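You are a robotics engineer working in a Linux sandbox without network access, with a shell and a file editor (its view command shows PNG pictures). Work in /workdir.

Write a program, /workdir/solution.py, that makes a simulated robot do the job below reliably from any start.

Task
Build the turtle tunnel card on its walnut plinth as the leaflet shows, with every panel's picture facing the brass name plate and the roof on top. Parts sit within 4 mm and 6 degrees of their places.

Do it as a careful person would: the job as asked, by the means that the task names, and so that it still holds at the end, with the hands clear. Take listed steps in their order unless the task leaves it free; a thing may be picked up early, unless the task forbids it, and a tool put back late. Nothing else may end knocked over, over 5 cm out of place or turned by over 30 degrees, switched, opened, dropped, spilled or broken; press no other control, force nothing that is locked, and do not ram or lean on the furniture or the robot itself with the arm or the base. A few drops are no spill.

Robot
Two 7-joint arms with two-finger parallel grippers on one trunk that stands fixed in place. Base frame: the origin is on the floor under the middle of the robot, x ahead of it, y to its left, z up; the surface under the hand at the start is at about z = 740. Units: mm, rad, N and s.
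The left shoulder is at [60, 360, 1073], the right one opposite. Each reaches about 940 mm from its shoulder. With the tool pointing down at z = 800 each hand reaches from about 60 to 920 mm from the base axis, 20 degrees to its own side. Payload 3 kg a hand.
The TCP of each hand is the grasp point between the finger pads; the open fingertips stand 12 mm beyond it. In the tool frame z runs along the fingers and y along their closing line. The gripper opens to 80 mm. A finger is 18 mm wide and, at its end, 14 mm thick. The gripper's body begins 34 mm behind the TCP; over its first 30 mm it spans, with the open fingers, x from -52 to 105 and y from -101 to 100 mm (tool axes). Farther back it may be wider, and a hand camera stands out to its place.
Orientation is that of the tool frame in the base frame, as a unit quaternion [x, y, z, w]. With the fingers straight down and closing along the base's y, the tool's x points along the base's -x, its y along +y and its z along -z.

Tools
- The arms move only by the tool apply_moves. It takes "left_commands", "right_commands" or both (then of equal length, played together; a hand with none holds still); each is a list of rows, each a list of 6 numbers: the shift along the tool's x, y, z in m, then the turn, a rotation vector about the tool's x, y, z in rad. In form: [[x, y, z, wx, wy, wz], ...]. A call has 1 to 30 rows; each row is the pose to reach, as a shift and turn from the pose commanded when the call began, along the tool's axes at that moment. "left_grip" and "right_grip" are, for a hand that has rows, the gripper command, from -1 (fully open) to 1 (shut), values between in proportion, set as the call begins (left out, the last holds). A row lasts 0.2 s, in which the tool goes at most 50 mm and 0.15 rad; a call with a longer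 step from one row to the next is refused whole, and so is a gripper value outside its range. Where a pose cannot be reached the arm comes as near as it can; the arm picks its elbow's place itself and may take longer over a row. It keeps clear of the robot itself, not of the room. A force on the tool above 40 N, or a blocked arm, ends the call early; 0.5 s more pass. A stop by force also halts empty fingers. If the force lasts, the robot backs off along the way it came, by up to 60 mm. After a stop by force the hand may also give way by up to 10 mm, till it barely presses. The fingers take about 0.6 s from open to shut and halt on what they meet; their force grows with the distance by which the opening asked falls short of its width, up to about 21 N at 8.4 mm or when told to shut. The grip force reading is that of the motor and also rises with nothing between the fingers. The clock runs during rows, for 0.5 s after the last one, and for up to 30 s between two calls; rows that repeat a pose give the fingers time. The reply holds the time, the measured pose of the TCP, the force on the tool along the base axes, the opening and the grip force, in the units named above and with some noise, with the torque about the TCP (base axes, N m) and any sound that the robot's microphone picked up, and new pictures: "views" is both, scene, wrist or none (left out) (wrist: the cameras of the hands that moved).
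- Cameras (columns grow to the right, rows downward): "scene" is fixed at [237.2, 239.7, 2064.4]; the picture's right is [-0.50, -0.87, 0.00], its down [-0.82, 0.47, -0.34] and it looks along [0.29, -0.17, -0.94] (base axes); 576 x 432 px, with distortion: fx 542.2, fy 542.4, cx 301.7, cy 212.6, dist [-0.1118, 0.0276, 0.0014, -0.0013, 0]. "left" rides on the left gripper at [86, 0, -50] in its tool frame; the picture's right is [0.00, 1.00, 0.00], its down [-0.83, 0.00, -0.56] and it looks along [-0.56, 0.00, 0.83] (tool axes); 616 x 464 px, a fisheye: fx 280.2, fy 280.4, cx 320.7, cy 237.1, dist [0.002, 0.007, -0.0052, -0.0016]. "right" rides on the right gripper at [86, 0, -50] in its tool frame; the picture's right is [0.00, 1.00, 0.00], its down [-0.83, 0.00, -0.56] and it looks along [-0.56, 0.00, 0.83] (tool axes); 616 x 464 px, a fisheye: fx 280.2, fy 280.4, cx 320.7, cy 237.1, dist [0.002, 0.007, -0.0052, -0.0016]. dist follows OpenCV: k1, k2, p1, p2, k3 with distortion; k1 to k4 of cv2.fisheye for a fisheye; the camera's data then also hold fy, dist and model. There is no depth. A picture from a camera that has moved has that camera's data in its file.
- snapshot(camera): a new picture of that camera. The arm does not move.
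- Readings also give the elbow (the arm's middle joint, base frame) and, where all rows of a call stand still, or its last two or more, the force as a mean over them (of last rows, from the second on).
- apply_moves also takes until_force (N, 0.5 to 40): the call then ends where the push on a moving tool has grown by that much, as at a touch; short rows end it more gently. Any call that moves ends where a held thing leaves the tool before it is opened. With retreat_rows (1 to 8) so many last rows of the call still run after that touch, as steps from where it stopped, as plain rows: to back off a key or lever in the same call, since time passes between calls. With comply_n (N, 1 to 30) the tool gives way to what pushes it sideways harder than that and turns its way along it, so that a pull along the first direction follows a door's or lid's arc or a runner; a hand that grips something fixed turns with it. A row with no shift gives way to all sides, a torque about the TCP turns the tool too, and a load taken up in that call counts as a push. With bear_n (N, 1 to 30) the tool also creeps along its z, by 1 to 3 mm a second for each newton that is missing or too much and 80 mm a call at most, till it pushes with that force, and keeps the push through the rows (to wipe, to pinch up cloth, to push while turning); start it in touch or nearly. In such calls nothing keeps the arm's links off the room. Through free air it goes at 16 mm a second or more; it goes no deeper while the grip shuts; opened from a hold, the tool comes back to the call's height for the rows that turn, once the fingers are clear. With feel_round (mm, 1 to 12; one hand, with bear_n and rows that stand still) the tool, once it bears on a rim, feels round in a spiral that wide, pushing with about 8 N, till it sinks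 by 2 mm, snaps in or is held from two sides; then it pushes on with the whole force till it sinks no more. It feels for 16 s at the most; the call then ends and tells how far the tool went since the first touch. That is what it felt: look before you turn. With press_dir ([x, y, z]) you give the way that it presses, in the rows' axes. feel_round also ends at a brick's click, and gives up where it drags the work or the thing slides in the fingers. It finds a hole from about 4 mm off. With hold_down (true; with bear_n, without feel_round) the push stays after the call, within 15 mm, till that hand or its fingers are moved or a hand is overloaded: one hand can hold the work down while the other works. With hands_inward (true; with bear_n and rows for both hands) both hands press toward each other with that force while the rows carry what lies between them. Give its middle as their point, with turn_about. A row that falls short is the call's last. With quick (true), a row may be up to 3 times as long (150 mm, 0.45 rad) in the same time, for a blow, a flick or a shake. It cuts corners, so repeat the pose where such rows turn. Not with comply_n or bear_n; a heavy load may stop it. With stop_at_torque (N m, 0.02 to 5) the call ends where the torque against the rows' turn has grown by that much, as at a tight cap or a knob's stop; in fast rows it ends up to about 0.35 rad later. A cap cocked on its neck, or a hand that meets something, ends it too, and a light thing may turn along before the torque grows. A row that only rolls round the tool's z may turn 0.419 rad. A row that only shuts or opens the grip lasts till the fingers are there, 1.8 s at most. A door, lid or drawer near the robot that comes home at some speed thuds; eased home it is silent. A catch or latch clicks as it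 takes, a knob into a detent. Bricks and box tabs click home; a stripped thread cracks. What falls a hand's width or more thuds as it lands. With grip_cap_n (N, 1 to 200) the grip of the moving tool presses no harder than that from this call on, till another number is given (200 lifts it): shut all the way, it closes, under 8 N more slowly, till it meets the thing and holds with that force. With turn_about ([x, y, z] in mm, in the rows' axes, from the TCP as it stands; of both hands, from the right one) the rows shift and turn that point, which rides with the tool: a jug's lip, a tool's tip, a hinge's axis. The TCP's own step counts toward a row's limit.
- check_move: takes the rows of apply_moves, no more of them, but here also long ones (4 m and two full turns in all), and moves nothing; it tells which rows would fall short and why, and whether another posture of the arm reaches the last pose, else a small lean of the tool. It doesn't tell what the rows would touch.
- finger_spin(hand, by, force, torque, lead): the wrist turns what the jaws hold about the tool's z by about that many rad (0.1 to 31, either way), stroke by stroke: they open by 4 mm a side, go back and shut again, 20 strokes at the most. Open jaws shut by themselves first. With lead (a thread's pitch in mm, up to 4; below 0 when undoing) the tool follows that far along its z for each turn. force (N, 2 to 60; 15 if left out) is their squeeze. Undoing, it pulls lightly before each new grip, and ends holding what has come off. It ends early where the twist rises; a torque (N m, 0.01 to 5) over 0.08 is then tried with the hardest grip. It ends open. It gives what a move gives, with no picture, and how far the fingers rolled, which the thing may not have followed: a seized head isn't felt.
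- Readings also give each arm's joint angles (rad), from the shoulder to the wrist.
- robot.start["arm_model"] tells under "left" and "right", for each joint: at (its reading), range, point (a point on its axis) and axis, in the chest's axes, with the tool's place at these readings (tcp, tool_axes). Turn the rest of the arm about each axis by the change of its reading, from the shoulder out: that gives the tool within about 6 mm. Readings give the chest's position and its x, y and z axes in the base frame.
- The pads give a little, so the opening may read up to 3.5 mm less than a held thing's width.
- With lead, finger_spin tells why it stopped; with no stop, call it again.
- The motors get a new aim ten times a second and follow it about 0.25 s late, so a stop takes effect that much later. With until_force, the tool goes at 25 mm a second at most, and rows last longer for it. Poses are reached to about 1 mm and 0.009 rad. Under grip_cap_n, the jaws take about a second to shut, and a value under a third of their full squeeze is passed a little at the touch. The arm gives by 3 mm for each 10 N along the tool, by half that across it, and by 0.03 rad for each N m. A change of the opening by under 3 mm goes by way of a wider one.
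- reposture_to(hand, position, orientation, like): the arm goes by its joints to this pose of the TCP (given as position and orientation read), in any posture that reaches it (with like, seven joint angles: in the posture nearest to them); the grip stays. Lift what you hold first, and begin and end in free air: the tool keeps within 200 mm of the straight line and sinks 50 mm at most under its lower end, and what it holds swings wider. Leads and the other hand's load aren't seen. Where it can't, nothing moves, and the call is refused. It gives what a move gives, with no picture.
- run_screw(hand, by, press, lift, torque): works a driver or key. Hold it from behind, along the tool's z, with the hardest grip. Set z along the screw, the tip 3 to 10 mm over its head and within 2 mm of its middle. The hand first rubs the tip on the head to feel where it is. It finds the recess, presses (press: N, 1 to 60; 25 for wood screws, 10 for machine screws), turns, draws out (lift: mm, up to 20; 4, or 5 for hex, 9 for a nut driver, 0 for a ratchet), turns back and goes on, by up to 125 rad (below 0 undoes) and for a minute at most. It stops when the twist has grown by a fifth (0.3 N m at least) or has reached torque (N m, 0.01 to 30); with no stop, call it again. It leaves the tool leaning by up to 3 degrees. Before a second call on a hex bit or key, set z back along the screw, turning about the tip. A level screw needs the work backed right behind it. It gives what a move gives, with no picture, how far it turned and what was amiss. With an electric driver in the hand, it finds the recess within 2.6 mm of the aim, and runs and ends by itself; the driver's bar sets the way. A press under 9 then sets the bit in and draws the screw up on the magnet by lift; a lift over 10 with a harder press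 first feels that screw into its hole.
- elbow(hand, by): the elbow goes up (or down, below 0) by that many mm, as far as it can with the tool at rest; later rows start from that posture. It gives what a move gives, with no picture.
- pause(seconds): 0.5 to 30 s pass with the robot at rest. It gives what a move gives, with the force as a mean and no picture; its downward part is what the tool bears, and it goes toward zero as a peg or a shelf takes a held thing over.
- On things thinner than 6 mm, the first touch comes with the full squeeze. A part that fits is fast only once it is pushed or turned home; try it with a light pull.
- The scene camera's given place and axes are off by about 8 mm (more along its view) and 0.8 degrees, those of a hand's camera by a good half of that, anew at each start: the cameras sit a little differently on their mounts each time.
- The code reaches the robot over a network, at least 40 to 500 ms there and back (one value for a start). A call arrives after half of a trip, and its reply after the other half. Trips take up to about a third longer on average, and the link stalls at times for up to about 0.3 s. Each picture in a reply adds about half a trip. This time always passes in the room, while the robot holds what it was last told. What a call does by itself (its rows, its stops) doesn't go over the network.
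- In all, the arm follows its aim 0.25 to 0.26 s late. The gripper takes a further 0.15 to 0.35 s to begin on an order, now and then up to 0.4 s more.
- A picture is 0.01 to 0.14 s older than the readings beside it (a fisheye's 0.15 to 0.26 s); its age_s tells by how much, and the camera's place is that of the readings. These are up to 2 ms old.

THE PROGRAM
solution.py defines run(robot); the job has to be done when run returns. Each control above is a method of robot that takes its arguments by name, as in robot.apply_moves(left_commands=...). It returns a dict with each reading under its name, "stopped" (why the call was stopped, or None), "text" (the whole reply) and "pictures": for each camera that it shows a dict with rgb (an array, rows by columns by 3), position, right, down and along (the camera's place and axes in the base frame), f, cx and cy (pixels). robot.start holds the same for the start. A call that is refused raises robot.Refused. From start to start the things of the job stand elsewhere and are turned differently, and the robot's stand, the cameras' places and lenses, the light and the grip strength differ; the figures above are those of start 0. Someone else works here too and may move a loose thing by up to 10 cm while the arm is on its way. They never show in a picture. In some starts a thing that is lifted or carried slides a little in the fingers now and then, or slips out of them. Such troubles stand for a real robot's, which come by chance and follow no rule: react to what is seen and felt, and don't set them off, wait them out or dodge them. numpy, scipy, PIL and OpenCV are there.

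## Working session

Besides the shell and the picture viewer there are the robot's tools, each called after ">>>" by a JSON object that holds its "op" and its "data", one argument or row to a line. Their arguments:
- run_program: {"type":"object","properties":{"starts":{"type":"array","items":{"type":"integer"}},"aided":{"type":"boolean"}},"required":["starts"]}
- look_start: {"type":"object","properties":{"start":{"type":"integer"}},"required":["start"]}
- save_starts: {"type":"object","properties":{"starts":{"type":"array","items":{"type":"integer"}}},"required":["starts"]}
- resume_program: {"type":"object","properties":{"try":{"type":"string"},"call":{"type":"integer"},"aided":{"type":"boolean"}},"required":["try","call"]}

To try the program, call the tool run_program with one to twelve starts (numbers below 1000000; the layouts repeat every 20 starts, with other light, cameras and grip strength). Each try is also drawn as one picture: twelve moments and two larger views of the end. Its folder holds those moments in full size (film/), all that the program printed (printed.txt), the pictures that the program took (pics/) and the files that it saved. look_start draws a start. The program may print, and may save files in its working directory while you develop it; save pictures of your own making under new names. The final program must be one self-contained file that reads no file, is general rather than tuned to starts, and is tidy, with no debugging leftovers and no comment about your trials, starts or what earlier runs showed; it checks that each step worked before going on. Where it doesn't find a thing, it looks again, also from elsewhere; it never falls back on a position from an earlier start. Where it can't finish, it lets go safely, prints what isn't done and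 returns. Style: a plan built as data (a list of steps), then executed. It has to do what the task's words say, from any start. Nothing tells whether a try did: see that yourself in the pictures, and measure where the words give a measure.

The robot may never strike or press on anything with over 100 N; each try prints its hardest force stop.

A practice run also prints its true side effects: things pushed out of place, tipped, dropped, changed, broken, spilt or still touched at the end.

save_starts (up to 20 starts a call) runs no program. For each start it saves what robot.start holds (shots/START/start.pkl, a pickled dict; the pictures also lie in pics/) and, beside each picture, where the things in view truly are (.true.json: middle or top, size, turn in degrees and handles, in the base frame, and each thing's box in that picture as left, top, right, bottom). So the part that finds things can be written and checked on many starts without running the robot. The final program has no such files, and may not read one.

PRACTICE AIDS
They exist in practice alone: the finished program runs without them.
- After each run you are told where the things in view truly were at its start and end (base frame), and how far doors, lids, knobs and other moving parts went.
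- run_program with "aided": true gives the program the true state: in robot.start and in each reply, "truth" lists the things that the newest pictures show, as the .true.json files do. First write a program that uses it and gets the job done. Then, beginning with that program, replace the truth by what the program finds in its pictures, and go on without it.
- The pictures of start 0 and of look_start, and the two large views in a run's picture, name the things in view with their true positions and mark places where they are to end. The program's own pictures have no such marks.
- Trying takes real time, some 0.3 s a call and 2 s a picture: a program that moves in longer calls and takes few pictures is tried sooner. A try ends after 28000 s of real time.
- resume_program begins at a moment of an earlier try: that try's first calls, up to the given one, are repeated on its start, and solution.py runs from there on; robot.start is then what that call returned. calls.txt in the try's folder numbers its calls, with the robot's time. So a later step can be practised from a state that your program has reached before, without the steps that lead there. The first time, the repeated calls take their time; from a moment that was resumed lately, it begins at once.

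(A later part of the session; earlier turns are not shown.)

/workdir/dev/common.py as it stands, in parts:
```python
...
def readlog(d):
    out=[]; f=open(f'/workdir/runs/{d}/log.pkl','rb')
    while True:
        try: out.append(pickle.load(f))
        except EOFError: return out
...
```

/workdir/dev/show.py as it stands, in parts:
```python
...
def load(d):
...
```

```bash
cd /workdir; cat src/e_motion.py src/f_plan.py
```

```text
# ------------------------------------------------------------------ moving

DOWN = turn("y", 180)
CAMERA_PLACE = np.array([86.0, 0.0, -50.0])
CAMERA_AXIS = np.array([-0.562, 0.0, 0.827])
FLANGE_LENGTH, WRIST_OFFSET, LONGEST_STRETCH = 207.0, 88.0, 703.0
MOST_ROWS = 30
PLAIN_POSTURE = [0.0, -0.3, 0.0, 2.5, 0.0, 1.0, 0.0]


class Hand:
    """One arm: its readings, the pose that it was told last, and its camera's calibration."""

    def __init__(self, side, start):
        self.side = side
        self.sign = 1 if side == "left" else -1
        self.shoulder = np.add(start["chest position"], start["arm_model"][side]["point"][0])
        self.mount_error = np.eye(4)
        self.camera_offset = np.zeros(3)
        self.held = None
        self.read(start)
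        self.aim = self.tool

    def read(self, reply):
        self.tool = shift(*reply[f"{self.side}_position"])
        self.tool[:3, :3] = Rotation.from_quat(reply[f"{self.side}_orientation"]).as_matrix()
        self.opening = reply[f"{self.side}_gripper_width"]
        self.force = np.array(reply.get(f"{self.side}_mean force", reply[f"{self.side}_contact_force"]))
        self.joints = reply[f"{self.side}_joint angles"]

    def stretch(self, pose):
        """How far the wrist must be from the shoulder, at the least, for this tool pose."""
        x, y, z = transform(inverse(pose @ shift(z=-FLANGE_LENGTH)), self.shoulder)
        return np.hypot(np.hypot(x, y) - WRIST_OFFSET, z)

    def swing(self, pose):
        """Turn of the hand in degrees: 0 with its camera looking ahead, 90 looking inward."""
        return (-self.sign * (heading(pose @ turn("z", 90)) - 90) + 90) % 360 - 90

    def can_reach(self, pose):
        return self.stretch(pose) < LONGEST_STRETCH and -50 < self.swing(pose) < 185

    def pointing(self, swing, tilt=0.0):
        """The fingers point down, or with a tilt so much away from the camera."""
        return turn("z", -self.sign * swing) @ turn("y", -tilt) @ DOWN

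    def viewpoint(self, target, swing, tilt, distance, lowest):
        """A pose within reach, no lower than lowest, from which the camera sees the target."""
        pose = shift(*target) @ self.pointing(swing, tilt) @ shift(*(-CAMERA_PLACE - distance * CAMERA_AXIS))
        pose = at_height(pose, max(pose[2, 3], lowest))
        while self.stretch(pose) > LONGEST_STRETCH - 10:
            pose = shift(*0.01 * (self.shoulder - pose[:3, 3]) * (1, 1, 0)) @ pose
        return pose


def trace(start, waypoints, pace):
    """Poses through the waypoints, at most pace mm apart, that start and end each leg gently."""
    poses = []
    for end in waypoints:
        distance, angle = gap(start, end)
        count = max(1, int(np.ceil(max(distance / pace, angle / 7.0))))
        steps = np.array([0.5] + [1.0] * (count - 1) + [0.5]) if count > 1 else np.ones(1)
        poses += [between(start, end, share) for share in np.cumsum(steps) / steps.sum()]
        start = end
    return poses


class Arms:
    """Moves the hands and takes pictures."""

    def __init__(self, robot):
        self.robot = robot
        self.hands = [Hand(side, robot.start) for side in ("left", "right")]

    def other(self, hand):
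        return self.hands[1 - self.hands.index(hand)]

    def play(self, rows, **options):
        """One call: rows maps hands to poses. Returns why it was stopped, or None."""
        for hand, poses in rows.items():
            back = inverse(hand.aim)
            vectors = [to_vector(back @ pose) * (1e-3, 1e-3, 1e-3, 1, 1, 1) for pose in poses]
            options[f"{hand.side}_commands"] = [vector.tolist() for vector in vectors]
        reply = self.robot.apply_moves(**options)
        for hand in self.hands:
            hand.read(reply)
        stopped = reply["stopped"]
        for hand, poses in rows.items():
            distance, angle = gap(poses[-1], hand.tool)
            if not stopped and (distance > 6 or angle > 2):
                stopped = f"the {hand.side} hand fell short of its aim"
        for hand, poses in rows.items():
            hand.aim = hand.tool if stopped else poses[-1]
        return stopped

    def move(self, paths, pace=40.0, openings=None):
        """Moves hands through free air along their waypoints. Returns why it was stopped, or None."""
        rows = {hand: trace(hand.aim, waypoints, pace) for hand, waypoints in paths.items()}
        count = max(len(poses) for poses in rows.values()) + 1
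        rows = {hand: poses + poses[-1:] * (count - len(poses)) for hand, poses in rows.items()}
        grips = {f"{hand.side}_grip": 1 - opening / 40 for hand, opening in (openings or {}).items()}
        for first in range(0, count, MOST_ROWS):
            stopped = self.play({hand: poses[first:first + MOST_ROWS] for hand, poses in rows.items()}, **grips)
            if stopped:
                return stopped
        # The tool lands scattered about its aim, so each landing tells a little about where that is.
        for hand in paths:
            hand.aim = between(hand.aim, hand.tool, 1.0 if gap(hand.aim, hand.tool)[0] > 2.5 else 0.3)
        return None

    def feel(self, hand, end, force, pace):
        """Moves straight to end, or till the push has grown by force. Returns why it was stopped, or None."""
        start = hand.aim
        poses = trace(start, [end], max(pace, gap(start, end)[0] / (MOST_ROWS - 5)))
        stopped = self.play({hand: poses + poses[-1:] * 2}, until_force=force)
        if stopped:
            way = end[:3, 3] - start[:3, 3]
            hand.aim = between(start, end, (hand.tool[:3, 3] - start[:3, 3]) @ way / (way @ way))
        return stopped

    def grip(self, hand, opening):
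        self.play({hand: [hand.aim] * 3}, **{f"{hand.side}_grip": 1 - opening / 40})

    def straighten(self, hand):
        """Takes the twist out of the upper arm, which would make the elbow swing inward."""
        quaternion = Rotation.from_matrix(hand.aim[:3, :3]).as_quat()
        reply = self.robot.reposture_to(hand=hand.side, position=hand.aim[:3, 3].tolist(),
                                        orientation=quaternion.tolist(), like=PLAIN_POSTURE)
        hand.read(reply)
        hand.aim = hand.tool

    def view_of(self, picture, hand=None):
        return View(picture, hand, [(each.tool, hand_boxes(each.opening)) for each in self.hands])

    def look(self, hand=None):
        """A picture from a hand's camera, or else from the scene camera."""
        camera = hand.side if hand else "scene"
        return self.view_of(self.robot.snapshot(camera=camera)["pictures"][camera], hand)



# ------------------------------------------------------------------ the plan

@dataclass(frozen=True, eq=False)
class Kind:
    """How one kind of part stands before use, and how it is gripped and joined."""
    shape: Shape
    rest_height: float      # of its origin over the board
    stances: list           # the orientations that it may have there
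    search_step: float
    slack: np.ndarray       # how far a fit may move it from a guess
    grips: list             # (tool pose in the part's frame, width), the best first
    play: float             # how much wider than the part the fingers open to take it
    entry: float            # height over its place at which it starts to engage
    hover: float            # height over its place at which it clears the card
    symmetries: tuple = (np.eye(4),)


@dataclass(eq=False)
class Thing:
    name: str
    kind: Kind
    colour: tuple
    pose: np.ndarray = None

    @property
    def shape(self):
        return self.kind.shape


@dataclass(frozen=True, eq=False)
class Step:
    """Puts one part in its place, which is given in the plinth's frame."""
    name: str
    kind: Kind
    colour: tuple
    place: np.ndarray
    rests_on_walls: bool = True


def both_ways(grips, width):
    return [(grip @ turn("z", half), width) for grip in grips for half in (0, 180)]


ACROSS = turn("z", 90) @ DOWN
PLINTH = Kind(plinth_shape(), PLINTH_HEIGHT, [turn("z", yaw) for yaw in span(45, 5)], 5.0,
              freedom(10, 10, 10, 0.01, 0.01, 5), [], 0, 0, 0)
WALL = Kind(wall_shape(), TENON_DEPTH, [turn("z", 0), turn("z", 180)], 2.5, freedom(4, 4, 1, 1, 1, 4),
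            both_ways([shift(z=WALL_HEIGHT - 12) @ turn("y", -lean) @ DOWN for lean in (0, 10)], 12), 24, TENON_DEPTH, 40)
PANEL = Kind(panel_shape(), 0, [turn("y", lean) for lean in (-4, 0, 4)], 3.0, freedom(4, 4, 0.2, 0.1, 3, 3),
             both_ways([shift(0, side * offset, PANEL_HEIGHT - 4.5) @ turn("x", -side * lean) @ ACROSS
                        for offset, lean in ((0, 0), (0, 8), (12, 14), (25, 20), (30, 25)) for side in (1, -1)], 2),
             22, WALL_HEIGHT - 1, 108)
ROOF = Kind(roof_shape(), -4, [turn("z", yaw) for yaw in range(0, 180, 6)], 6.0, freedom(6, 6, 5, 6, 6, 5),
            both_ways([shift(z=20.5) @ ACROSS], 13) + both_ways([shift(z=20.5) @ DOWN], 48), 26, TAB_HEIGHT, 35,
            (turn("z", 0), turn("z", 180)))
WALNUT, IVORY = (118, 84, 66), (175, 163, 140)

PLAN = [
    Step("left wall", WALL, IVORY, shift(y=SLOT_Y), rests_on_walls=False),
    Step("right wall", WALL, IVORY, shift(y=-SLOT_Y) @ turn("z", 180), rests_on_walls=False),
    Step("blue bubble panel", PANEL, (46, 61, 99), shift(2 * GROOVE_PITCH, 0, 1)),
    Step("teal wave panel", PANEL, (54, 112, 105), shift(GROOVE_PITCH, 0, 1)),
    Step("green turtle panel", PANEL, (83, 117, 54), shift(0, 0, 1)),
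    Step("pink coral panel", PANEL, (159, 92, 94), shift(-GROOVE_PITCH, 0, 1)),
    Step("cream window panel", PANEL, (154, 142, 110), shift(-2 * GROOVE_PITCH, 0, 1)),
    Step("roof", ROOF, WALNUT, shift(z=WALL_HEIGHT)),
]
```

```bash
cd /workdir; cat src/g_builder.py dev/rec.py dev/common.py dev/show.py
```

```text
# ------------------------------------------------------------------ building

SURE = 0.6
LOOK_HEIGHT = 135.0
TRAVEL_HEIGHT = 200.0
GRIPPER_BODY = np.array([(-52, -101, -260), (105, 101, -34)], float)
ON_BOARD = freedom(1.5, 1.5, 0.01, 0.01, 0.01, 1)
IN_SLOT = freedom(0.7, 0.4, 0.1, 0.2, 0.1, 0.4)
IN_FINGERS = freedom(6, 1, 6, 0.6, 6, 0.6)
UNKNOWN_MOUNT = freedom(5, 5, 8, 0.8, 0.8, 0.8)
KNOWN_MOUNT = freedom(0.7, 0.7, 1, 0.2, 0.2, 0.2)


class Trouble(Exception):
    """A step did not go as it should."""


class Builder:
    def __init__(self, robot):
        self.arms = Arms(robot)
        self.hands = self.arms.hands
        self.plinth = Thing("plinth", PLINTH, WALNUT)
        self.parts = {step: Thing(step.name, step.kind, step.colour) for step in PLAN}
        self.things = [self.plinth, *self.parts.values()]
        self.built = []

    # ---- getting about

    def level(self, height):
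        return self.plinth.pose[2, 3] + height

    def move(self, paths, **options):
        stopped = self.arms.move(paths, **options)
        if stopped:
            raise Trouble(f"a move was stopped: {stopped}")

    def route(self, hand, end, height):
        """Waypoints to end by way of the given height over the plinth."""
        start, z = hand.aim, self.level(height)
        first, last = (at_height(pose, max(z, pose[2, 3])) for pose in (start, end))
        waypoints = [first, last, end]
        if abs(hand.swing(start) - hand.swing(end)) > 120:
            middle = shift(*(first + last)[:3, 3] / 2) @ hand.pointing((hand.swing(start) + hand.swing(end)) / 2)
            waypoints.insert(1, middle)
        return [pose for before, pose in zip([start] + waypoints, waypoints) if max(gap(before, pose)) > 0.01] or [end]

    def go(self, hand, end, height=LOOK_HEIGHT, **options):
        self.move({hand: self.route(hand, end, height)}, **options)

    def rest_pose(self, hand):
        return shift(480, self.plinth.pose[1, 3] + hand.sign * 370, self.level(245)) @ DOWN

    def look_from(self, hand, target, swing, tilt, distance):
        self.go(hand, hand.viewpoint(target, swing, tilt, distance, self.level(LOOK_HEIGHT)))
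        return self.arms.look(hand)

    # ---- finding things

    def survey(self):
        self.move({hand: [shift(540, hand.sign * 230, TABLE_Z + 310) @ DOWN] for hand in self.hands})
        views = [self.arms.look(hand) for hand in self.hands]
        poses = spread_poses(shift(660, 0, TABLE_Z + BOARD_THICKNESS + PLINTH_HEIGHT), 240, 400, 5, PLINTH.stances)
        results = []
        for view in views:
            guesses = [pose for pose, _ in likeliest(self.plinth, [view], poses, 3)]
            results.append((settle(self.plinth, guesses, PLINTH.slack, [view], self.things), self.plinth.pose))
        backing, self.plinth.pose = max(results, key=lambda result: result[0])
        if backing < SURE:
            raise Trouble("the plinth is not to be seen")
        close, wide, centre = [], list(views), self.plinth.pose[:3, 3]
        for hand in self.hands:
            other = self.arms.other(hand)
            self.go(other, self.rest_pose(other))
            offsets = []
            for swing, tilt in ((-35, 0), (30, 28), (60, -15), (125, 0)):
                close.append(self.look_from(hand, centre, swing, tilt, 200))
                offsets.append(close[-1].given[:3, 3] - transform(hand.tool, CAMERA_PLACE))
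            hand.camera_offset = np.mean(offsets, axis=0)
            for swing, tilt, distance in ((40, 0, 300), (0, 15, 260)):
                wide.append(self.look_from(hand, centre + (0, hand.sign * 230, 0), swing, tilt, distance))
        mounts = dict.fromkeys(self.hands, UNKNOWN_MOUNT)
        fit({self.plinth: PLINTH.slack}, close, self.things, (24, 20, 16, 14) + WIDE, mounts)
        fit({self.plinth: PLINTH.slack}, close + wide, self.things, NARROW, mounts)
        for step, part in self.parts.items():
            if step.kind is WALL:
                self.search(part, views + close[0:2] + close[4:6], shift(y=200 * np.sign(step.place[1, 3])), 130, 130)
            elif step.kind is PANEL:
                self.search(part, wide, shift(), 150, 330)
            else:
                self.search(part, wide, shift(x=-80), 220, 450)

    def search(self, part, views, centre, reach_x, reach_y):
        kind = part.kind
        centre = self.plinth.pose @ centre @ shift(z=kind.rest_height - PLINTH_HEIGHT)
        poses = spread_poses(centre, reach_x, reach_y, kind.search_step, kind.stances)
        for thing in self.things:
            if thing is not part and thing.pose is not None:
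                low, high = thing.shape.boxes[0]
                local = transform(inverse(thing.pose), poses[:, :3, 3])
                poses = poses[np.any((local < low - 15)[:, :2] | (local > high + 15)[:, :2], axis=1)]
        guesses = [pose for pose, _ in likeliest(part, views, poses, 3)]
        if settle(part, guesses, kind.slack, views, self.things) < SURE:
            part.pose = None

    def place_of(self, step):
        """Where the step's part belongs, going by the walls as they stand once they are in."""
        if not step.rests_on_walls:
            return self.plinth.pose @ step.place
        x = step.place[0, 3]
        left, right = (transform(inverse(self.plinth.pose) @ self.parts[wall].pose, (side * x, 0, WALL_HEIGHT))
                       for wall, side in zip(PLAN, (1, -1)))
        middle, across = (left + right) / 2, left - right
        yaw = np.degrees(np.arctan2(-across[0], across[1]))
        return self.plinth.pose @ shift(middle[0], middle[1], step.place[2, 3]) @ turn("z", yaw)

    # ---- taking a part

    def is_clear(self, pose, boxes, part, margin=3):
        """Tells whether boxes at this pose keep off all things but the part."""
        for thing in self.things:
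            if thing is not part and thing.pose is not None:
                points = transform(inverse(pose) @ thing.pose, thing.shape.samples[:, :3])
                if any(np.all((points > low - margin) & (points < high + margin), axis=1).any() for low, high in boxes):
                    return False
        return True

    def choose_grip(self, step):
        """(hand, grip, width, symmetry) that serves both where the part is and at its place."""
        part, place = self.parts[step], self.place_of(step)
        side = np.sign(transform(inverse(self.plinth.pose), part.pose[:3, 3])[1])
        for hand in sorted(self.hands, key=lambda hand: -side * hand.sign):
            for (grip, width), symmetry in product(step.kind.grips, step.kind.symmetries):
                ends = part.pose @ grip, place @ symmetry @ grip
                if all(hand.can_reach(end) and hand.can_reach(at_height(end, self.level(TRAVEL_HEIGHT)))
                       and self.is_clear(end, [GRIPPER_BODY], part) for end in ends) and hand.swing(ends[1]) < 135:
                    return hand, grip, width, symmetry
        raise Trouble("no grip reaches both the part and its place")

    def watch_pose(self, hand):
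        return hand.viewpoint(transform(self.plinth.pose, (0, 0, 85)), 40, 38, 235, self.level(110))

    def take(self, step):
        part = self.parts[step]
        hand, grip, width, symmetry = self.choose_grip(step)
        other = self.arms.other(hand)
        if abs(hand.joints[2]) > 0.9 or hand.held:
            self.go(hand, self.rest_pose(hand))
            self.arms.straighten(hand)
        self.go(other, self.watch_pose(other), openings={other: 80})
        middle = transform(part.pose, part.shape.boxes[0].mean(axis=0))
        views = [self.look_from(hand, middle, 35, 10, 200)]
        self.go(hand, at_height(part.pose @ grip, self.level(LOOK_HEIGHT)), openings={hand: width + step.kind.play})
        views.append(self.arms.look(hand))
        if settle(part, [part.pose], step.kind.slack * (0.5, 0.5, 1, 1, 0.5, 0.5), views, self.things, NARROW) < SURE:
            raise Trouble("the part is not where it was")
        tool = part.pose @ grip
        self.move({hand: [part.pose @ shift(z=35) @ grip]})
        if self.arms.feel(hand, tool, 6, 4):
            raise Trouble("the fingers met something on the way to the part")
        self.arms.grip(hand, 0)
        if not -3.5 < hand.opening - width < 2:
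            raise Trouble("the fingers did not close on the part")
        hand.held = part, inverse(grip)
        self.width = hand.opening
        self.move({hand: [part.pose @ shift(z=25) @ grip]}, pace=8)
        return hand, symmetry

    # ---- joining a part

    def measure(self, part, loose, radii):
        """Looks with both hands at the part and the card together. Returns how sure the part's pose is."""
        views = [self.arms.look(hand) for hand in self.hands]
        unknown = {self.plinth: ON_BOARD, part: loose}
        for step in self.built:
            if step.kind is WALL:
                self.parts[step].pose = self.plinth.pose @ step.place
                unknown[self.parts[step]] = IN_SLOT
        mounts = [hand.mount_error for hand in self.hands]
        fit(unknown, views, self.things, radii, dict.fromkeys(self.hands, KNOWN_MOUNT))
        backing = support(part, views, self.things)
        for hand, mount in zip(self.hands, mounts):
            hand.mount_error = mount
        return backing

    def measure_held(self, hand, radii):
        part, hold = hand.held
        part.pose = hand.tool @ hold
        axes = np.abs(hold[:3, :3].T)
        if self.measure(part, np.r_[axes @ IN_FINGERS[:3], axes @ IN_FINGERS[3:]], radii) < SURE:
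            raise Trouble("the part is not in the fingers as it was taken")
        hand.held = part, inverse(hand.tool) @ part.pose

    def carry(self, hand, end):
        """Brings the held part to end, rising on the way as late as the things around allow."""
        part, hold = hand.held
        start = hand.aim
        for share in (0.45, 0.3, 0.15, 0):
            top = at_height(between(start, end, share), end[2, 3])
            poses = trace(start, [top], 10)
            if all(self.is_clear(pose @ hold, part.shape.boxes, part, 12) and self.is_clear(pose, [GRIPPER_BODY], part, 12)
                   for pose in poses[2:]):
                break
        self.move({hand: [top, end]}, pace=30)

    def join(self, step, hand, symmetry):
        def tool_over(height, aside=(0, 0)):
            return self.place_of(step) @ shift(*aside, height) @ symmetry @ inverse(hand.held[1])

        entry = step.kind.entry
        self.carry(hand, tool_over(step.kind.hover))
        self.measure_held(hand, WIDE)
        for aside in ((0, 0), (0, 0), (0.5, 0.5), (-0.5, -0.5), (0.5, -0.5), (-0.5, 0.5), (0, 0)):
            self.move({hand: [tool_over(entry + 4)]}, pace=10)
            self.measure_held(hand, NARROW)
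            self.move({hand: [tool_over(entry + 3, aside)]})
            for height, force, pace in ((entry - 7, 12, 1.5), (min(entry - 8, 8), 8, 5), (-2, 4, 1.5)):
                if self.arms.feel(hand, tool_over(height), force, pace):
                    break
            if abs(hand.opening - self.width) > 1.2:
                raise Trouble("the part has left the fingers")
            if (hand.tool[2, 3] - tool_over(0)[2, 3]) < 3:
                break
        else:
            raise Trouble("the part does not go in")
        part = hand.held[0]
        part.pose = self.place_of(step) @ symmetry
        self.arms.grip(hand, self.width + 3.6)
        hand.held = None
        self.move({hand: [shift(z=30) @ hand.aim]}, pace=8)
        self.move({hand: [at_height(hand.aim, self.level(LOOK_HEIGHT + 20))]}, openings={hand: 40})
        backing = self.measure(part, freedom(1, 1, 1, 1, 1, 1), NARROW)
        distance, angle = gap(part.pose, self.plinth.pose @ step.place @ symmetry)
        if backing < SURE or distance > 3 or angle > 4:
            raise Trouble("the part is not in its place")

    def build(self):
        self.survey()
        for step in PLAN:
            part = self.parts[step]
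            for attempt in range(2):
                before = part.pose
                try:
                    self.join(step, *self.take(step))
                    break
                except Trouble:
                    part.pose = before
                    for hand in self.hands:
                        if hand.held:
                            self.arms.grip(hand, hand.opening + 10)
                        hand.held = None
                        self.arms.move({hand: [at_height(hand.aim, self.level(TRAVEL_HEIGHT))]})
                    self.arms.look()
            else:
                part.pose = None
                if step.kind is WALL:
                    raise Trouble(step.name)
                continue
            self.built.append(step)
        self.move({hand: self.route(hand, self.rest_pose(hand), TRAVEL_HEIGHT) for hand in self.hands})


def run(robot):
    builder = Builder(robot)
    try:
        builder.build()
    except Trouble as trouble:
        print("Not done:", trouble)


# ---- development recorder
import pickle as _pk, time as _tm, os as _os
_B=[None]; _R=[None]
def _pv(T): return np.r_[T[:3,3],Rotation.from_matrix(T[:3,:3]).as_euler('xyz',degrees=True)]
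def _rel(t):
    if t.pose is None: return None
    p=_B[0].plinth
    return _pv(t.pose if t is p else inverse(p.pose)@t.pose)
class _Rec:
    def __init__(s,robot):
        s._r=robot; s.start=robot.start; s.Refused=robot.Refused; s._f=open('log.pkl','wb'); _pk.dump(('start',{},robot.start),s._f); s.last=robot.start; s.n=0; s.t=0
    def __getattr__(s,name):
        def call(**kw):
            r=getattr(s._r,name)(**kw); s.n+=1
            b=_B[0]
            r['_state']=dict(things={t.name:t.pose for t in b.things},hands=[(h.mount_error,h.camera_offset,h.aim) for h in b.hands]) if b else None
            _pk.dump((name,kw,r),s._f); s._f.flush(); s.last=r; s.t=r.get('t',s.t)
            sd='left' if 'left_commands' in kw else 'right'
            if 'until_force' in kw or (r.get('stopped')) or (sd+'_grip' in kw and len(kw.get(sd+'_commands',[]))==3):
                print(f'   [{s.n} t={s.t}] {sd} at',np.array(r[sd+'_position']),'F',np.array(r[sd+'_contact_force']),'w',r[sd+'_gripper_width'],'STOP '+r['stopped'][:90] if r.get('stopped') else '')
            for l in r.get('text','').split('\n'):
                if any(w in l for w in ('sound','heard','thud','click','out of reach')): print(f'   [{s.n}] NOTE:',l[:200])
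            return r
        return call
_settle=settle
def settle(thing,guesses,*a,**k):
    b=_settle(thing,guesses,*a,**k)
    print(f'   [{_R[0].n}] settle {thing.name[:10]:10s}',_rel(thing),f'sup {b:.2f}','moved',np.array(gap(guesses[0],thing.pose)))
    return b
_meas=Builder.measure
def _m(s,part,*a,**k):
    p0=part.pose; b=_meas(s,part,*a,**k)
    print(f'   [{_R[0].n}] measure {part.name[:10]:10s}',_rel(part),f'sup {b:.2f}','moved',np.array(gap(p0,part.pose)),'plinth',_pv(s.plinth.pose)[[0,1,5]]); return b
Builder.measure=_m
_binit=Builder.__init__
def _init(s,robot): _binit(s,robot); _B[0]=s
Builder.__init__=_init
_cg=Builder.choose_grip
def _choose(s,step,*a,**k):
    r=_cg(s,step,*a,**k); print(f'== {step.name} [{_R[0].n} t={_R[0].t} cpu={_tm.process_time():.0f}]',r[0].side,_pv(r[1])); return r
Builder.choose_grip=_choose
_tinit=Trouble.__init__
def _ti(s,*a): print(f'   [{_R[0].n}] TROUBLE',*a); Exception.__init__(s,*a)
Trouble.__init__=_ti
_run=run
def run(robot):
    np.set_printoptions(suppress=True,linewidth=170,precision=2)
    _R[0]=_Rec(robot)
    import sys,io
    class Tee(io.StringIO):
        pass
    out=sys.stdout; f=open('trace.txt','w'); sys.stdout=f
    try: _run(_R[0])
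    finally:
        sys.stdout=out; f.close()
        for l in open('trace.txt'):
            if 'TROUBLE' in l or not l.startswith(('   ','==')): print(l.strip()[:110])
import sys,pickle,glob
src=''.join(open(f).read() for f in sorted(glob.glob('/workdir/src/*.py')))
exec(compile(src,'/workdir/dev/_all.py','exec'),globals()); open('/workdir/dev/_all.py','w').write(src)
np.set_printoptions(suppress=True,linewidth=170,precision=2)
def draw(view,things,allthings=None,s=2,crop=None):
    im=cv2.resize(view.picture['rgb'],None,fx=s,fy=s,interpolation=cv2.INTER_CUBIC)
    for t in things:
        if t.pose is None: continue
        sm=view.edge_samples(t,allthings or things)
        if not len(sm): continue
        f,o,n=view.find_edges(t.pose,sm,2)
        for u,g in zip(view.project(transform(t.pose,sm[:,:3])),f&(abs(o)<1)):
            cv2.circle(im,tuple(np.round(((u+.5)*s-.5)*8).astype(int)),9,(0,255,0) if g else (255,0,0),-1,cv2.LINE_AA,3)
    if crop: im=im[crop[1]*s:crop[3]*s,crop[0]*s:crop[2]*s]
    return im[::-1,::-1] if view.hand else im
def sheet(ims,cols,out='/tmp/m.png'):
    ims=list(ims); h=max(i.shape[0] for i in ims); w=max(i.shape[1] for i in ims)
    ims=[np.pad(i,((0,h-i.shape[0]),(0,w-i.shape[1]),(0,0))) for i in ims]
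    while len(ims)%cols: ims.append(ims[0]*0)
    cv2.imwrite(out,np.vstack([np.hstack(ims[i:i+cols]) for i in range(0,len(ims),cols)])[:,:,::-1])
def pv(T): v=to_vector(T); return np.r_[v[:3],Rotation.from_matrix(T[:3,:3]).as_euler('xyz',degrees=True)]
def readlog(d):
    out=[]; f=open(f'/workdir/runs/{d}/log.pkl','rb')
    while True:
        try: out.append(pickle.load(f))
        except EOFError: return out
class Fake:
    def __init__(s,start): s.start=start
def logviews(d):
    log=readlog(d); arms=Arms(Fake(log[0][2])); vs=[]
    for i,(n,kw,r) in enumerate(log[1:],1):
        if 'left_position' in r:
            for h in arms.hands: h.read(r)
        if n=='snapshot':
            h={'left':arms.hands[0],'right':arms.hands[1]}.get(kw['camera'])
            v=arms.view_of(r['pictures'][kw['camera']],h); v.tool=h.tool if h else None; v.call=i; v.truth=r.get('truth'); vs.append(v)
    return arms,vs
class T:
    def __init__(s,shape,pose,name=''): s.shape=shape; s.pose=pose; s.name=name
from common import *
def load(d):
    log=readlog(d); arms=Arms(Fake(log[0][2])); vs={}
    kinds={s.name:s for s in PLAN}
    for i,(n,kw,r) in enumerate(log[1:],1):
        if 'left_position' in r:
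            for h in arms.hands: h.read(r)
        if n=='snapshot':
            h={'left':arms.hands[0],'right':arms.hands[1]}.get(kw['camera'])
            v=arms.view_of(r['pictures'][kw['camera']],h); v.tool=h.tool if h else None; v.call=i; v.truth=r.get('truth'); vs[i]=v
            v.tools=[x.tool for x in arms.hands]
    st=log[-1][2]['_state']
    for h,x in zip(arms.hands,st['hands']): h.mount_error,h.camera_offset=x[:2]
    def things(i):
        st=log[min(i,len(log)-1)][2]['_state']['things']
        return [Thing(n,PLINTH,WALNUT,p) if n=='plinth' else Thing(n,kinds[n].kind,kinds[n].colour,p) for n,p in st.items()]
    return log,arms,vs,things
if __name__=='__main__':
    log,arms,vs,things=load(sys.argv[1]); ims=[]
    plain='-p' in sys.argv
    for a in [a for a in sys.argv[2:] if a!='-p']:
        i=int(a); 
        if i not in vs: print('no view',i,sorted(vs)); continue
        j=i
        while j in vs: j+=1
        th=things(j)
        im=np.ascontiguousarray(draw(vs[i],[] if plain else th,th,s=1 if len(sys.argv)>7 else 2)); cv2.putText(im,a,(5,20),0,.7,(255,255,0),2); ims.append(im)
    sheet(ims,3 if len(sys.argv)>7 else 2)
```

```bash
cd /workdir; cat dev/t10.py dev/t9.py dev/t7.py; ls runs; python3 -c "
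import pickle,numpy as np
np.set_printoptions(suppress=True,precision=3,linewidth=160)
f=open('runs/010_start3/log.pkl','rb'); n,kw,r=pickle.load(f)
for s in ('left','right'):
  m=r['arm_model'][s]
  for k,v in m.items(): print(s,k,np.array(v))
print(r.keys())
"
```

```text
from show import *
import common
H={WALL:39,PANEL:40,ROOF:13.5}
def toolof(r,sd):
    t=shift(*r[sd+'_position']); t[:3,:3]=Rotation.from_quat(r[sd+'_orientation']).as_matrix(); return t
def cases(d):
    log,arms,vs,things=load(d)
    for i,(n,kw,r) in enumerate(log):
        for k,sd in enumerate(('left','right')):
            if kw.get(sd+'_grip')==1:
                # grasp
                th=things(i); tool=toolof(r,sd)
                j=i+1
                while j<len(log) and not (j in vs and j+1 in vs): j+=1
                j+=3
                if j not in vs or j+1 not in vs or any(log[m][2].get('stopped') for m in range(i,j)): continue
                pi=min(range(1,9),key=lambda m:1e9 if th[m].pose is None else np.linalg.norm(transform(th[m].pose,(0,0,2*H[th[m].kind]))-tool[:3,3]))
                hold=inverse(tool)@th[pi].pose
                yield d,j,arms,vs,things,k,pi,hold,th[0].pose
def square(hold,kind):
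    # centre between the pads and parallel to them
    ax=np.argmax(abs(hold[1,:3])); n=hold[:3,ax]*np.sign(hold[1,ax])
    R=Rotation.align_vectors([[0,1,0]],[n])[0].as_matrix(); M=np.eye(4); M[:3,:3]=R; h=M@hold; h[1,3]=0; return h
if __name__=='__main__':
  res={}
  for d in sys.argv[1:]:
    for d,j,arms,vs,things,k,pi,hold,pl0 in cases(d):
        views=[vs[j],vs[j+1]]; T_=views[0].truth+views[1].truth
        row={}
        for var in 'abcde':
            th=things(j); pl=th[0]; part=th[pi]; pl.pose=pl0
            if part.kind is not PANEL: break
            part.pose=views[0].tools[k]@square(hold,part.kind)
            unk={pl:ON_BOARD}
            for w,s in zip(th[1:3],PLAN): w.pose=pl.pose@s.place; unk[w]=IN_SLOT
            m=[h.mount_error for h in arms.hands]
            KM=dict.fromkeys(arms.hands,KNOWN_MOUNT)
            if var=='a': unk[part]=freedom(1,6,6,6,.6,.6); fit(unk,views,th,NARROW,KM)
            if var=='b': fit(unk,views,th,NARROW)
            if var=='c': fit(unk,[views[k]],th,NARROW)
            if var=='d': fit(unk,views,th,NARROW); fit({part:freedom(.01,6,6,6,.01,.01)},[views[1-k]],th,NARROW)
            if var=='e': unk[part]=freedom(.01,6,6,6,.01,.01); fit(unk,views,th,NARROW,KM)
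            for h,a in zip(arms.hands,m): h.mount_error=a
            tw={tuple(t['centre']) for t in T_ if 'side wall' in t['name']}; tp=[t['centre'] for t in T_ if t['name']==part.name]
            if len(tw)!=2 or not tp: break
            true=np.array(tp[0])-np.mean(list(tw),0)
            est=transform(part.pose,(0,0,40))-np.mean([transform(w.pose,(0,0,39)) for w in th[1:3]],0)
            row[var]=est-true; res.setdefault(var,[]).append(np.r_[est-true,k])
        if row: print(d,j,part.name[:5],*[row[v][:2].round(1) for v in row])
  for v,e in res.items():
    e=np.array(e); print(v,len(e),'L',e[e[:,3]==0,:3].mean(0),'R',e[e[:,3]==1,:3].mean(0),'rms',np.sqrt((e[:,:3]**2).mean(0)),'max',abs(e[:,:3]).max(0))
  for v,e in res.items():
    e=np.array(e); ok=abs(np.array(res['a'])[:,1])<4; ok&=abs(np.array(res['a'])[:,0])<4; e=e[ok]
    print(v,len(e),'L',e[e[:,3]==0,:3].mean(0),'R',e[e[:,3]==1,:3].mean(0),'rms',np.sqrt((e[:,:3]**2).mean(0)),'max',abs(e[:,:3]).max(0))
from common import *
def tool(r,sd):
    t=shift(*r[sd+'_position']); t[:3,:3]=Rotation.from_quat(r[sd+'_orientation']).as_matrix(); return t
A=[]
for d in sys.argv[1:]:
    log=readlog(d)
    for i,(n,kw,r) in enumerate(log):
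        if kw.get('until_force')==12:
            sd='left' if 'left_commands' in kw else 'right'; k=sd=='right'
            def want(j):
                aim=log[j][2]['_state']['hands'][k][2]; v=np.array(log[j][1][sd+'_commands'][-1])*[1e3,1e3,1e3,1,1,1]
                return aim@from_vector(v)
            def err(j):
                w=want(j); t=tool(log[j][2],sd); return np.r_[t[:3,3]-w[:3,3],np.degrees(Rotation.from_matrix(t[:3,:3]@w[:3,:3].T).as_rotvec())]
            F=np.array(r.get(sd+'_mean force',r[sd+'_contact_force']))
            A.append(np.r_[err(i-4),err(i-1),err(i)])
            if np.linalg.norm(F)>1.5 or r['stopped']: print(d,i,sd[0],int(r[sd+'_gripper_width']),err(i-4)[:3].round(1),err(i-1).round(1),err(i)[:3].round(1),F.round(1),r[sd+'_wrist_torque'],'S' if r['stopped'] else '')
A=np.array(A); print(len(A),np.median(A,0),1.5*np.median(abs(A),0),sep='\n')
print(np.corrcoef(A[:,[0,6,12,1,7,13]].T))
from common import *
for d in sys.argv[1:]:
    log=readlog(d); print(d)
    for sd in ('left','right'):
        out=[]
        for i,(n,kw,r) in enumerate(log):
            if n=='start' or (sd+'_commands' in kw and (len(kw[sd+'_commands'])>7 and 'until_force' not in kw)):
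                out.append(f"{i}:{r[sd+'_elbow'][1]:.0f}")
        print('  ',sd,' '.join(out))
    for i,(n,kw,r) in enumerate(log):
        for l in r.get('text','').split('\n'):
            if 'out of reach' in l or 'would meet' in l: print('   ',i,l[:200])
002_start1
003_start0
004_start0
005_start0
006_start0
007_start1
007_start13
007_start14
007_start15
007_start3
007_start6
008_start0
009_start0
009_start1
009_start13
009_start15
009_start2
009_start3
010_start1
010_start13
010_start14
010_start15
010_start2
010_start3
010_start4
010_start5
010_start6
010_start7
010_start8
010_start9
left at [ 0.047 -0.39   0.041  2.532  0.018  1.     0.075]
left range [[-2.862  2.862]
 [-1.728  1.728]
 [-2.862  2.862]
 [ 0.105  3.037]
 [-2.862  2.862]
 [-0.576  3.124]
 [-3.648  2.077]]
left point [[ 60.  360.    0. ]
 [ 60.  360.    0. ]
 [-60.1 365.7 292.2]
 [ 15.9 358.7 323.6]
 [382.4 329.8 185.4]
 [382.4 329.8 185.4]
 [470.1 323.2  78.4]]
left axis [[ 0.     0.    -1.   ]
 [ 0.047  0.999  0.   ]
 [ 0.38  -0.018 -0.925]
 [ 0.085  0.996  0.015]
 [-0.839  0.063  0.54 ]
 [ 0.075  0.997 -0.   ]
 [-0.     0.     1.   ]]
left slides [False False False False False False False]
left tcp [470.2 323.2 -21.6]
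left tool_axes [[-1. -0. -0.]
 [-0.  1. -0.]
 [ 0. -0. -1.]]
right at [ 0.649 -0.209  0.099  2.293  0.023  1.056  0.734]
right range [[-2.862  2.862]
 [-1.728  1.728]
 [-2.862  2.862]
 [ 0.105  3.037]
 [-2.862  2.862]
 [-0.576  3.124]
 [-3.648  2.077]]
right point [[  60.  -360.     0. ]
 [  60.  -360.     0. ]
 [   7.9 -399.6  309.2]
 [  66.9 -344.5  326.2]
 [ 343.9  -91.9  209. ]
 [ 343.9  -91.9  209. ]
 [ 409.2  -32.9  102. ]]
right axis [[ 0.     0.     1.   ]
 [-0.605  0.796  0.   ]
 [-0.165 -0.125  0.978]
 [-0.678  0.734 -0.02 ]
 [ 0.646  0.583 -0.492]
 [-0.67   0.742  0.   ]
 [ 0.     0.    -1.   ]]
right slides [False False False False False False False]
right tcp [409.2 -32.9   2. ]
right tool_axes [[-1.  0. -0.]
 [ 0.  1.  0.]
 [ 0.  0. -1.]]
dict_keys(['stopped', 'text', 't', 'left_position', 'left_orientation', 'left_contact_force', 'left_wrist_torque', 'left_gripper_width', 'left_grip_force', 'left_joint angles', 'left_elbow', 'right_position', 'right_orientation', 'right_contact_force', 'right_wrist_torque', 'right_gripper_width', 'right_grip_force', 'right_joint angles', 'right_elbow', 'chest position', 'chest axes', 'truth', 'pictures', 'arm_model'])
```

View /workdir/runs/010_start3/film.png

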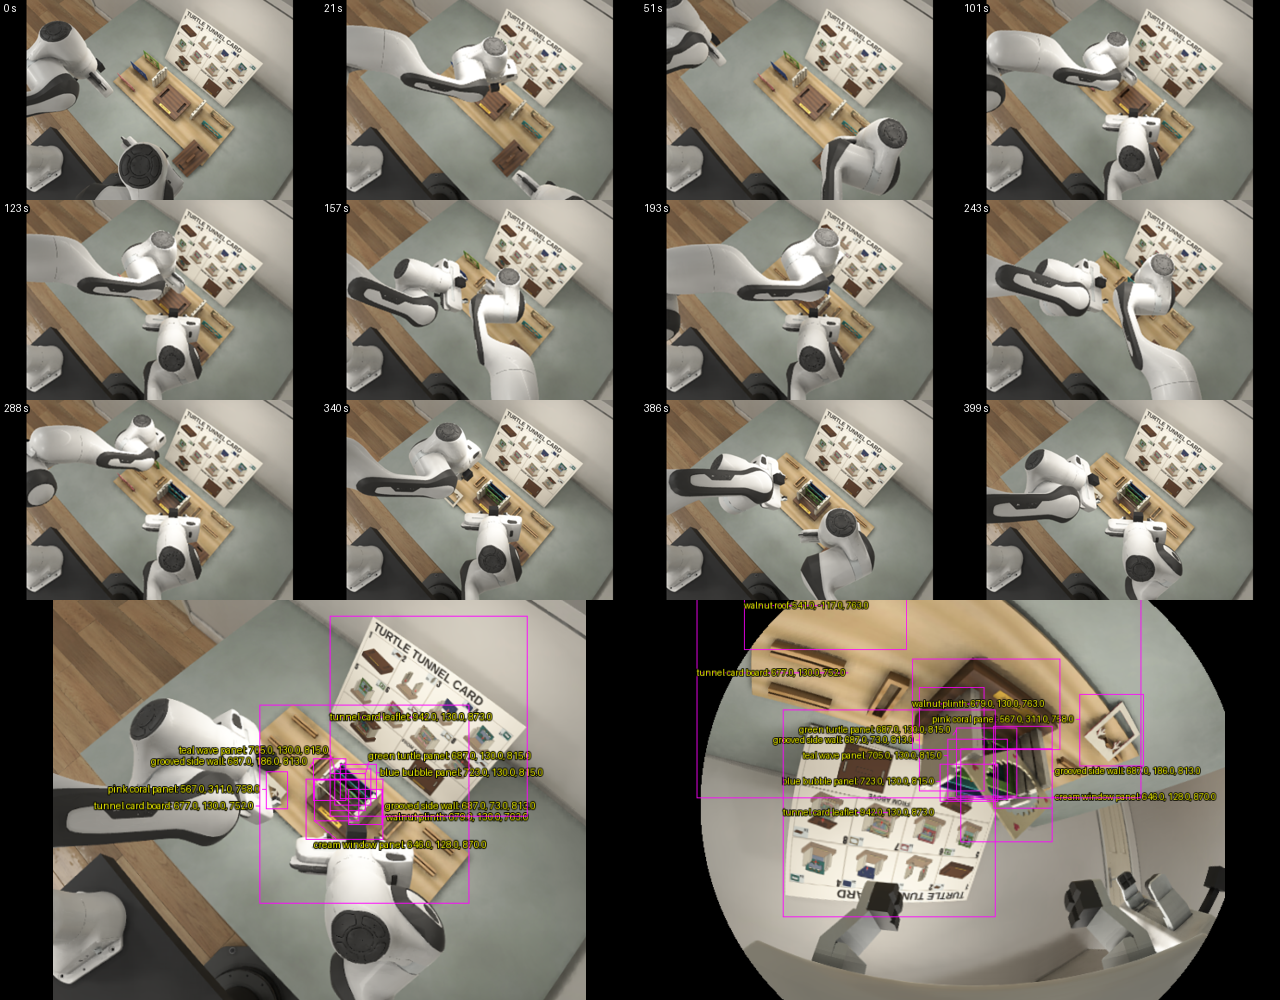

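```bash
cd /workdir/dev; python3 t9.py 010_start{1,2,3,4,5,6,7,8,9,13,14,15} 2>&1 | cut -c1-190 | tail -60
```

```text
010_start1 192 r 1 [-2.3 -0.4  0.4] [-2.  -0.2  0.3 -0.2 -0.1 -0.1] [-1.9  1.5  3.3] [-0.   0.9  5.7] [-0.25, -0.03, -0.06] 
010_start3 120 r 1 [-0.4 -0.   0.6] [ 0.  -0.2 -0.1  0.1  0.4  0.1] [0.  0.3 6.3] [-1.   0.5  9.7] [-0.38, 0.11, -0.04] 
010_start3 125 r 1 [-0.1 -0.2 -4.4] [ 0.3 -0.3 -2.2 -0.  -0.  -0. ] [0.1 0.9 5.9] [-0.5  0.7 10.8] [-0.38, 0.06, -0.02] 
010_start5 75 r 11 [ 1.1  0.9 -0.4] [ 1.1  0.9  0.6 -0.1 -0.1  0.1] [-1.7  0.4 -0.8] [ 2.5 -0.8  0.4] [-0.04, -0.16, -0.06] 
010_start8 46 l 11 [-0.  -0.2  0. ] [ 0.  -0.  -0.1  0.   0.4 -0.2] [ 0.2 -0.5  7.7] [ 0.3  0.9 -0.6] [0.03, 0.04, 0.02] S
010_start14 70 r 11 [0.3 0.3 0.4] [ 0.1 -0.5  0.2 -0.   0.3  0. ] [-0.   0.7  6.6] [-1.  -0.3 -0.4] [-0.02, 0.02, 0.01] S
010_start14 75 r 11 [-0.   0.6 -0.7] [ 0.4  1.3 -0.8 -0.3 -0.1  0. ] [0.9 0.8 7.3] [-1.2 -0.3 -1.1] [-0.01, -0.1, 0.0] S
010_start14 80 r 12 [ 1.1  0.9 -0.3] [ 1.  -0.2  0.2 -0.3 -0.1  0.1] [-0.1  0.1  7.1] [-0.9 -0.3 -0.5] [-0.05, 0.02, -0.02] S
010_start14 85 r 11 [-0.3  0.3 -0.6] [-0.4  0.5 -0.7  0.2 -0.1 -0. ] [0.1 0.3 7.3] [-1.5 -1.3  0.4] [-0.03, 0.05, -0.01] S
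010_start14 114 l 1 [-0.3  0.1  0.6] [-0.4  0.4  0.  -0.1 -0.1  0.2] [ 0.4 -0.7  6.8] [-0.1  0.1  0.4] [-0.04, -0.01, -0.02] S
010_start14 119 l 1 [ 0.3 -0.9 -0.2] [ 0.4 -0.3 -0.4 -0.1  0.  -0.3] [ 0.9 -1.8  4.8] [-1.1  0.5  7.8] [-0.39, 0.05, -0.05] 
010_start14 173 l 1 [-0.1  0.4  0.3] [0.3 0.9 0.2 0.  0.1 0.1] [ 0.7 -0.9  5.4] [-0.9  1.5  9.8] [-0.41, 0.03, -0.01] 
010_start14 208 l 1 [0.6 0.4 0.6] [ 0.1 -0.   1.5 -0.2 -0.1 -0.1] [ 0.1 -0.4  5.4] [-0.5 -0.5  8.2] [0.33, 0.0, 0.01] 
010_start14 214 l 1 [-0.3 -0.4 -0.1] [-0.5  0.1  0.2  0.1 -0.2 -0.2] [ 0.4 -0.6  5.5] [-1.2 -0.7  7.9] [0.26, 0.12, 0.04] 
010_start14 220 l 1 [0.8 0.2 1.1] [ 0.1 -0.   1.2  0.  -0.3  0. ] [ 1.  -0.3  5.9] [-0.5 -0.5  8. ] [0.2, 0.02, 0.03] 
010_start14 226 l 1 [ 0.5  0.7 -0.7] [-0.7 -0.2 -0.6 -0.   0.4  0.1] [ 0.7 -0.2  5.9] [-1.  -0.2  9.7] [0.33, 0.1, 0.02] 
010_start14 261 r 1 [-0.3 -0.1  1.4] [ 0.3 -0.6  2.6 -0.  -0.1  0.2] [ 1.6 -0.2 12. ] [ 2.4 -1.3  3.2] [0.06, -0.19, -0.07] S
010_start14 266 r 1 [ 1.2 -0.4  1. ] [ 0.9  1.2  1.9  0.2 -0.1 -0. ] [ 3.1  0.7 10.4] [ 3.2 -0.6  2.8] [0.04, -0.17, -0.01] S
010_start14 271 r 1 [ 2.5 -0.2 -0.4] [ 1.9  0.2  2.4  0.2 -0.1  0.2] [ 2.6  0.6 12. ] [ 1.6 -1.5  3.5] [0.07, -0.16, -0.1] S
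010_start14 276 r 1 [0.1 0.8 1.2] [ 0.7  0.7  2.7  0.1 -0.4 -0.5] [ 2.  -0.5  9. ] [ 1.4 -0.4 -0.3] [0.01, -0.12, -0.05] S
010_start14 281 r 1 [ 1.4 -1.7  0.9] [ 1.9 -1.2  1.2  0.1 -0.4  0.1] [3.  0.  7.2] [ 2.8 -1.2 11.1] [0.41, -0.24, -0.12] 
010_start14 286 r 2 [ 2.8  0.6 -3.6] [-1.7  1.3  0.7  0.1  0.1  0. ] [1.  0.  6.3] [ 5.  -1.9 16.8] [0.59, -0.4, -0.2] 
010_start14 291 r 1 [ 0.5  0.1 -3.6] [-0.2 -0.7 -1.5 -0.  -0.1  0. ] [ 2.3 -0.9  6.5] [ 2.3 -0.2  3.1] [0.04, -0.22, -0.08] S
010_start14 320 r 13 [ 1.1 -0.2 -0.1] [ 0.5 -0.   0.1  0.1  0.1 -0.6] [0.8 0.8 5.9] [-1.1 -0.4  8.5] [0.35, 0.04, 0.02] 
010_start14 326 r 13 [ 0.3  0.4 -5.4] [ 0.2  0.2 -1.2 -0.3  0.   0.1] [ 0.9 -0.   8.2] [0.  0.  1.9] [0.09, 0.02, 0.04] S
010_start14 331 r 13 [ 0.4 -0.2 -1. ] [ 0.1  0.1 -0.1 -0.   0.1  0.2] [0.  0.5 8.6] [-0.3 -0.4  0.9] [0.1, -0.04, -0.04] S
010_start14 336 r 13 [-0.5 -0.3 -0.9] [-0.1  0.1  0.9 -0.1  0.  -0. ] [-0.2  0.5  9.5] [-0.3 -0.6  1.4] [0.14, 0.05, 0.03] S
010_start14 341 r 13 [-0.5 -0.2 -0.8] [-0.5  0.2 -0.1  0.   0.1 -0.1] [-0.1  0.2  8.8] [-0.5  0.1  1. ] [0.15, 0.01, 0.01] S
010_start14 346 r 13 [-0.5  0.6 -0.5] [-1.   0.8 -0.7 -0.1  0.1 -0.1] [0.4 1.4 7.5] [-0.2 -0.5  0.6] [0.04, 0.0, 0.0] S
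010_start14 351 r 13 [-0.1  1.4  0.2] [ 0.3  0.4 -0.5  0.6  0.1  0.1] [0.7 0.8 7.9] [0.4 0.4 0. ] [0.01, 0.05, 0.0] S
112
[ 0.11 -0.08  0.01  0.02 -0.03 -0.01  0.12 -0.01 -0.   -0.   -0.03  0.01  0.13  0.05  0.2   0.04 -0.04 -0.02]
[0.59 0.47 0.62 0.19 0.15 0.14 0.45 0.58 0.45 0.15 0.14 0.14 0.56 0.44 0.6  0.18 0.16 0.14]
[[ 1.    0.5   0.32  0.03  0.18 -0.1 ]
 [ 0.5   1.    0.2  -0.06 -0.01 -0.06]
 [ 0.32  0.2   1.   -0.    0.01 -0.05]
 [ 0.03 -0.06 -0.    1.    0.5   0.14]
 [ 0.18 -0.01  0.01  0.5   1.    0.05]
 [-0.1  -0.06 -0.05  0.14  0.05  1.  ]]
```

```bash
cd /workdir/dev; cat > t12.py <<'E'
from common import *
for d in sys.argv[1:]:
    log=readlog(d); print(d)
    for i,(n,kw,r) in enumerate(log):
        for sd in ('left','right'):
            if kw.get(sd+'_grip')==1:
                print(i,sd[0],np.array(r[sd+'_joint angles']),'->',np.array(log[i+2][2].get(sd+'_joint angles',[0])))
        if n=='reposture_to' and d==sys.argv[1]: print(r['text'][:300])
E
python3 t12.py 010_start2 010_start15
```

```text
010_start2
37 l [-0.02  0.65  0.36  1.82 -0.33  0.73  0.52] -> [ 0.07  0.54  0.41  1.87 -0.29  0.79  0.62]
61 r [-0.1   0.77  0.58  1.71 -0.55  0.83  0.73] -> [-0.04  0.7   0.65  1.72 -0.52  0.9   0.83]
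t: 162.6
left_position: [479.6, 399.7, 1018.8]
left_orientation: [0.003, 1.0, 0.0, 0.001]
left_contact_force: [0.2, 0.3, -0.3]
left_wrist_torque: [0.02, 0.0, 0.03]
left_gripper_width: 80.0
left_grip_force: 0.0
left_joint angles: [-0.093, -0.314, -0.002, 2.553, 0.0, 0.901, -0.098]
left_elbow: [39.3, 
87 l [ 0.03  0.46  0.13  2.16 -0.16  0.46 -1.28] -> [ 0.28  0.58  0.25  1.56 -0.15  1.02 -0.99]
111 r [-0.6   0.81  0.9   1.97 -0.96  0.78 -0.7 ] -> [-0.12  0.89  1.    1.44 -0.78  1.23 -0.59]
t: 253.9
left_position: [479.9, 400.1, 1019.1]
left_orientation: [0.001, 1.0, 0.001, -0.001]
left_contact_force: [0.1, 0.4, 0.7]
left_wrist_torque: [0.0, 0.01, 0.0]
left_gripper_width: 79.8
left_grip_force: 0.0
left_joint angles: [-0.093, -0.312, -0.003, 2.55, -0.003, 0.906, -0.093]
left_elbow: [42.
137 l [-0.02  0.67  0.18  1.79 -0.2   0.64 -1.29] -> [ 0.24  0.48  0.32  1.72 -0.17  0.97 -0.95]
161 l [ 0.04  0.29  0.14  2.48 -0.16  0.32 -1.25] -> [ 0.27  0.43  0.29  1.79 -0.15  0.94 -0.94]
185 r [-0.28  0.78  0.57  1.76 -0.65  0.7  -0.94] -> [-0.27  0.86  1.16  1.66 -0.85  1.2  -0.47]
t: 393.1
left_position: [541.6, 108.1, 974.0]
left_orientation: [0.325, 0.888, -0.109, 0.305]
left_contact_force: [0.1, 0.0, -0.4]
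left_wrist_torque: [0.01, -0.01, 0.0]
left_gripper_width: 80.1
left_grip_force: 0.1
left_joint angles: [-0.52, 0.11, 1.159, 2.45, 1.292, -0.045, -1.405]
left_elbow: [156
215 r [ 0.17  0.46  0.07  2.37 -0.1   0.31  0.2 ] -> [ 0.27  0.66  0.39  1.59 -0.28  0.95 -0.81]
010_start15
37 l [ 0.32  1.03  0.13  1.07 -0.13  1.05  0.46] -> [ 0.41  0.95  0.14  1.09 -0.13  1.11  0.56]
61 r [ 0.03  0.87  0.27  1.39 -0.26  0.91  0.36] -> [ 0.1   0.75  0.29  1.48 -0.24  0.94  0.46]
85 l [-0.48  0.9   0.74  1.75 -0.22  0.58 -1.38] -> [ 0.06  1.04  0.7   1.01 -0.23  1.02 -1.07]
109 r [-0.45  0.85  0.62  1.66 -0.67  0.78 -1.1 ] -> [-0.03  0.89  0.68  1.18 -0.54  1.24 -0.94]
133 l [-0.11  1.06  0.47  1.19 -0.23  0.86 -1.32] -> [ 0.2   0.94  0.54  1.06 -0.24  1.09 -0.96]
157 l [-0.14  0.57  0.44  2.08 -0.29  0.42 -1.1 ] -> [ 0.28  0.92  0.48  1.06 -0.28  1.16 -0.92]
181 r [-0.34  1.02  0.59  1.32 -0.65  0.88 -1.19] -> [-0.16  0.74  0.77  1.5  -0.55  1.12 -0.84]
205 r [-0.73  0.67  0.66  2.24 -1.07  0.44 -1.36] -> [-0.09  0.91  0.73  1.33 -0.62  1.14 -0.85]
```

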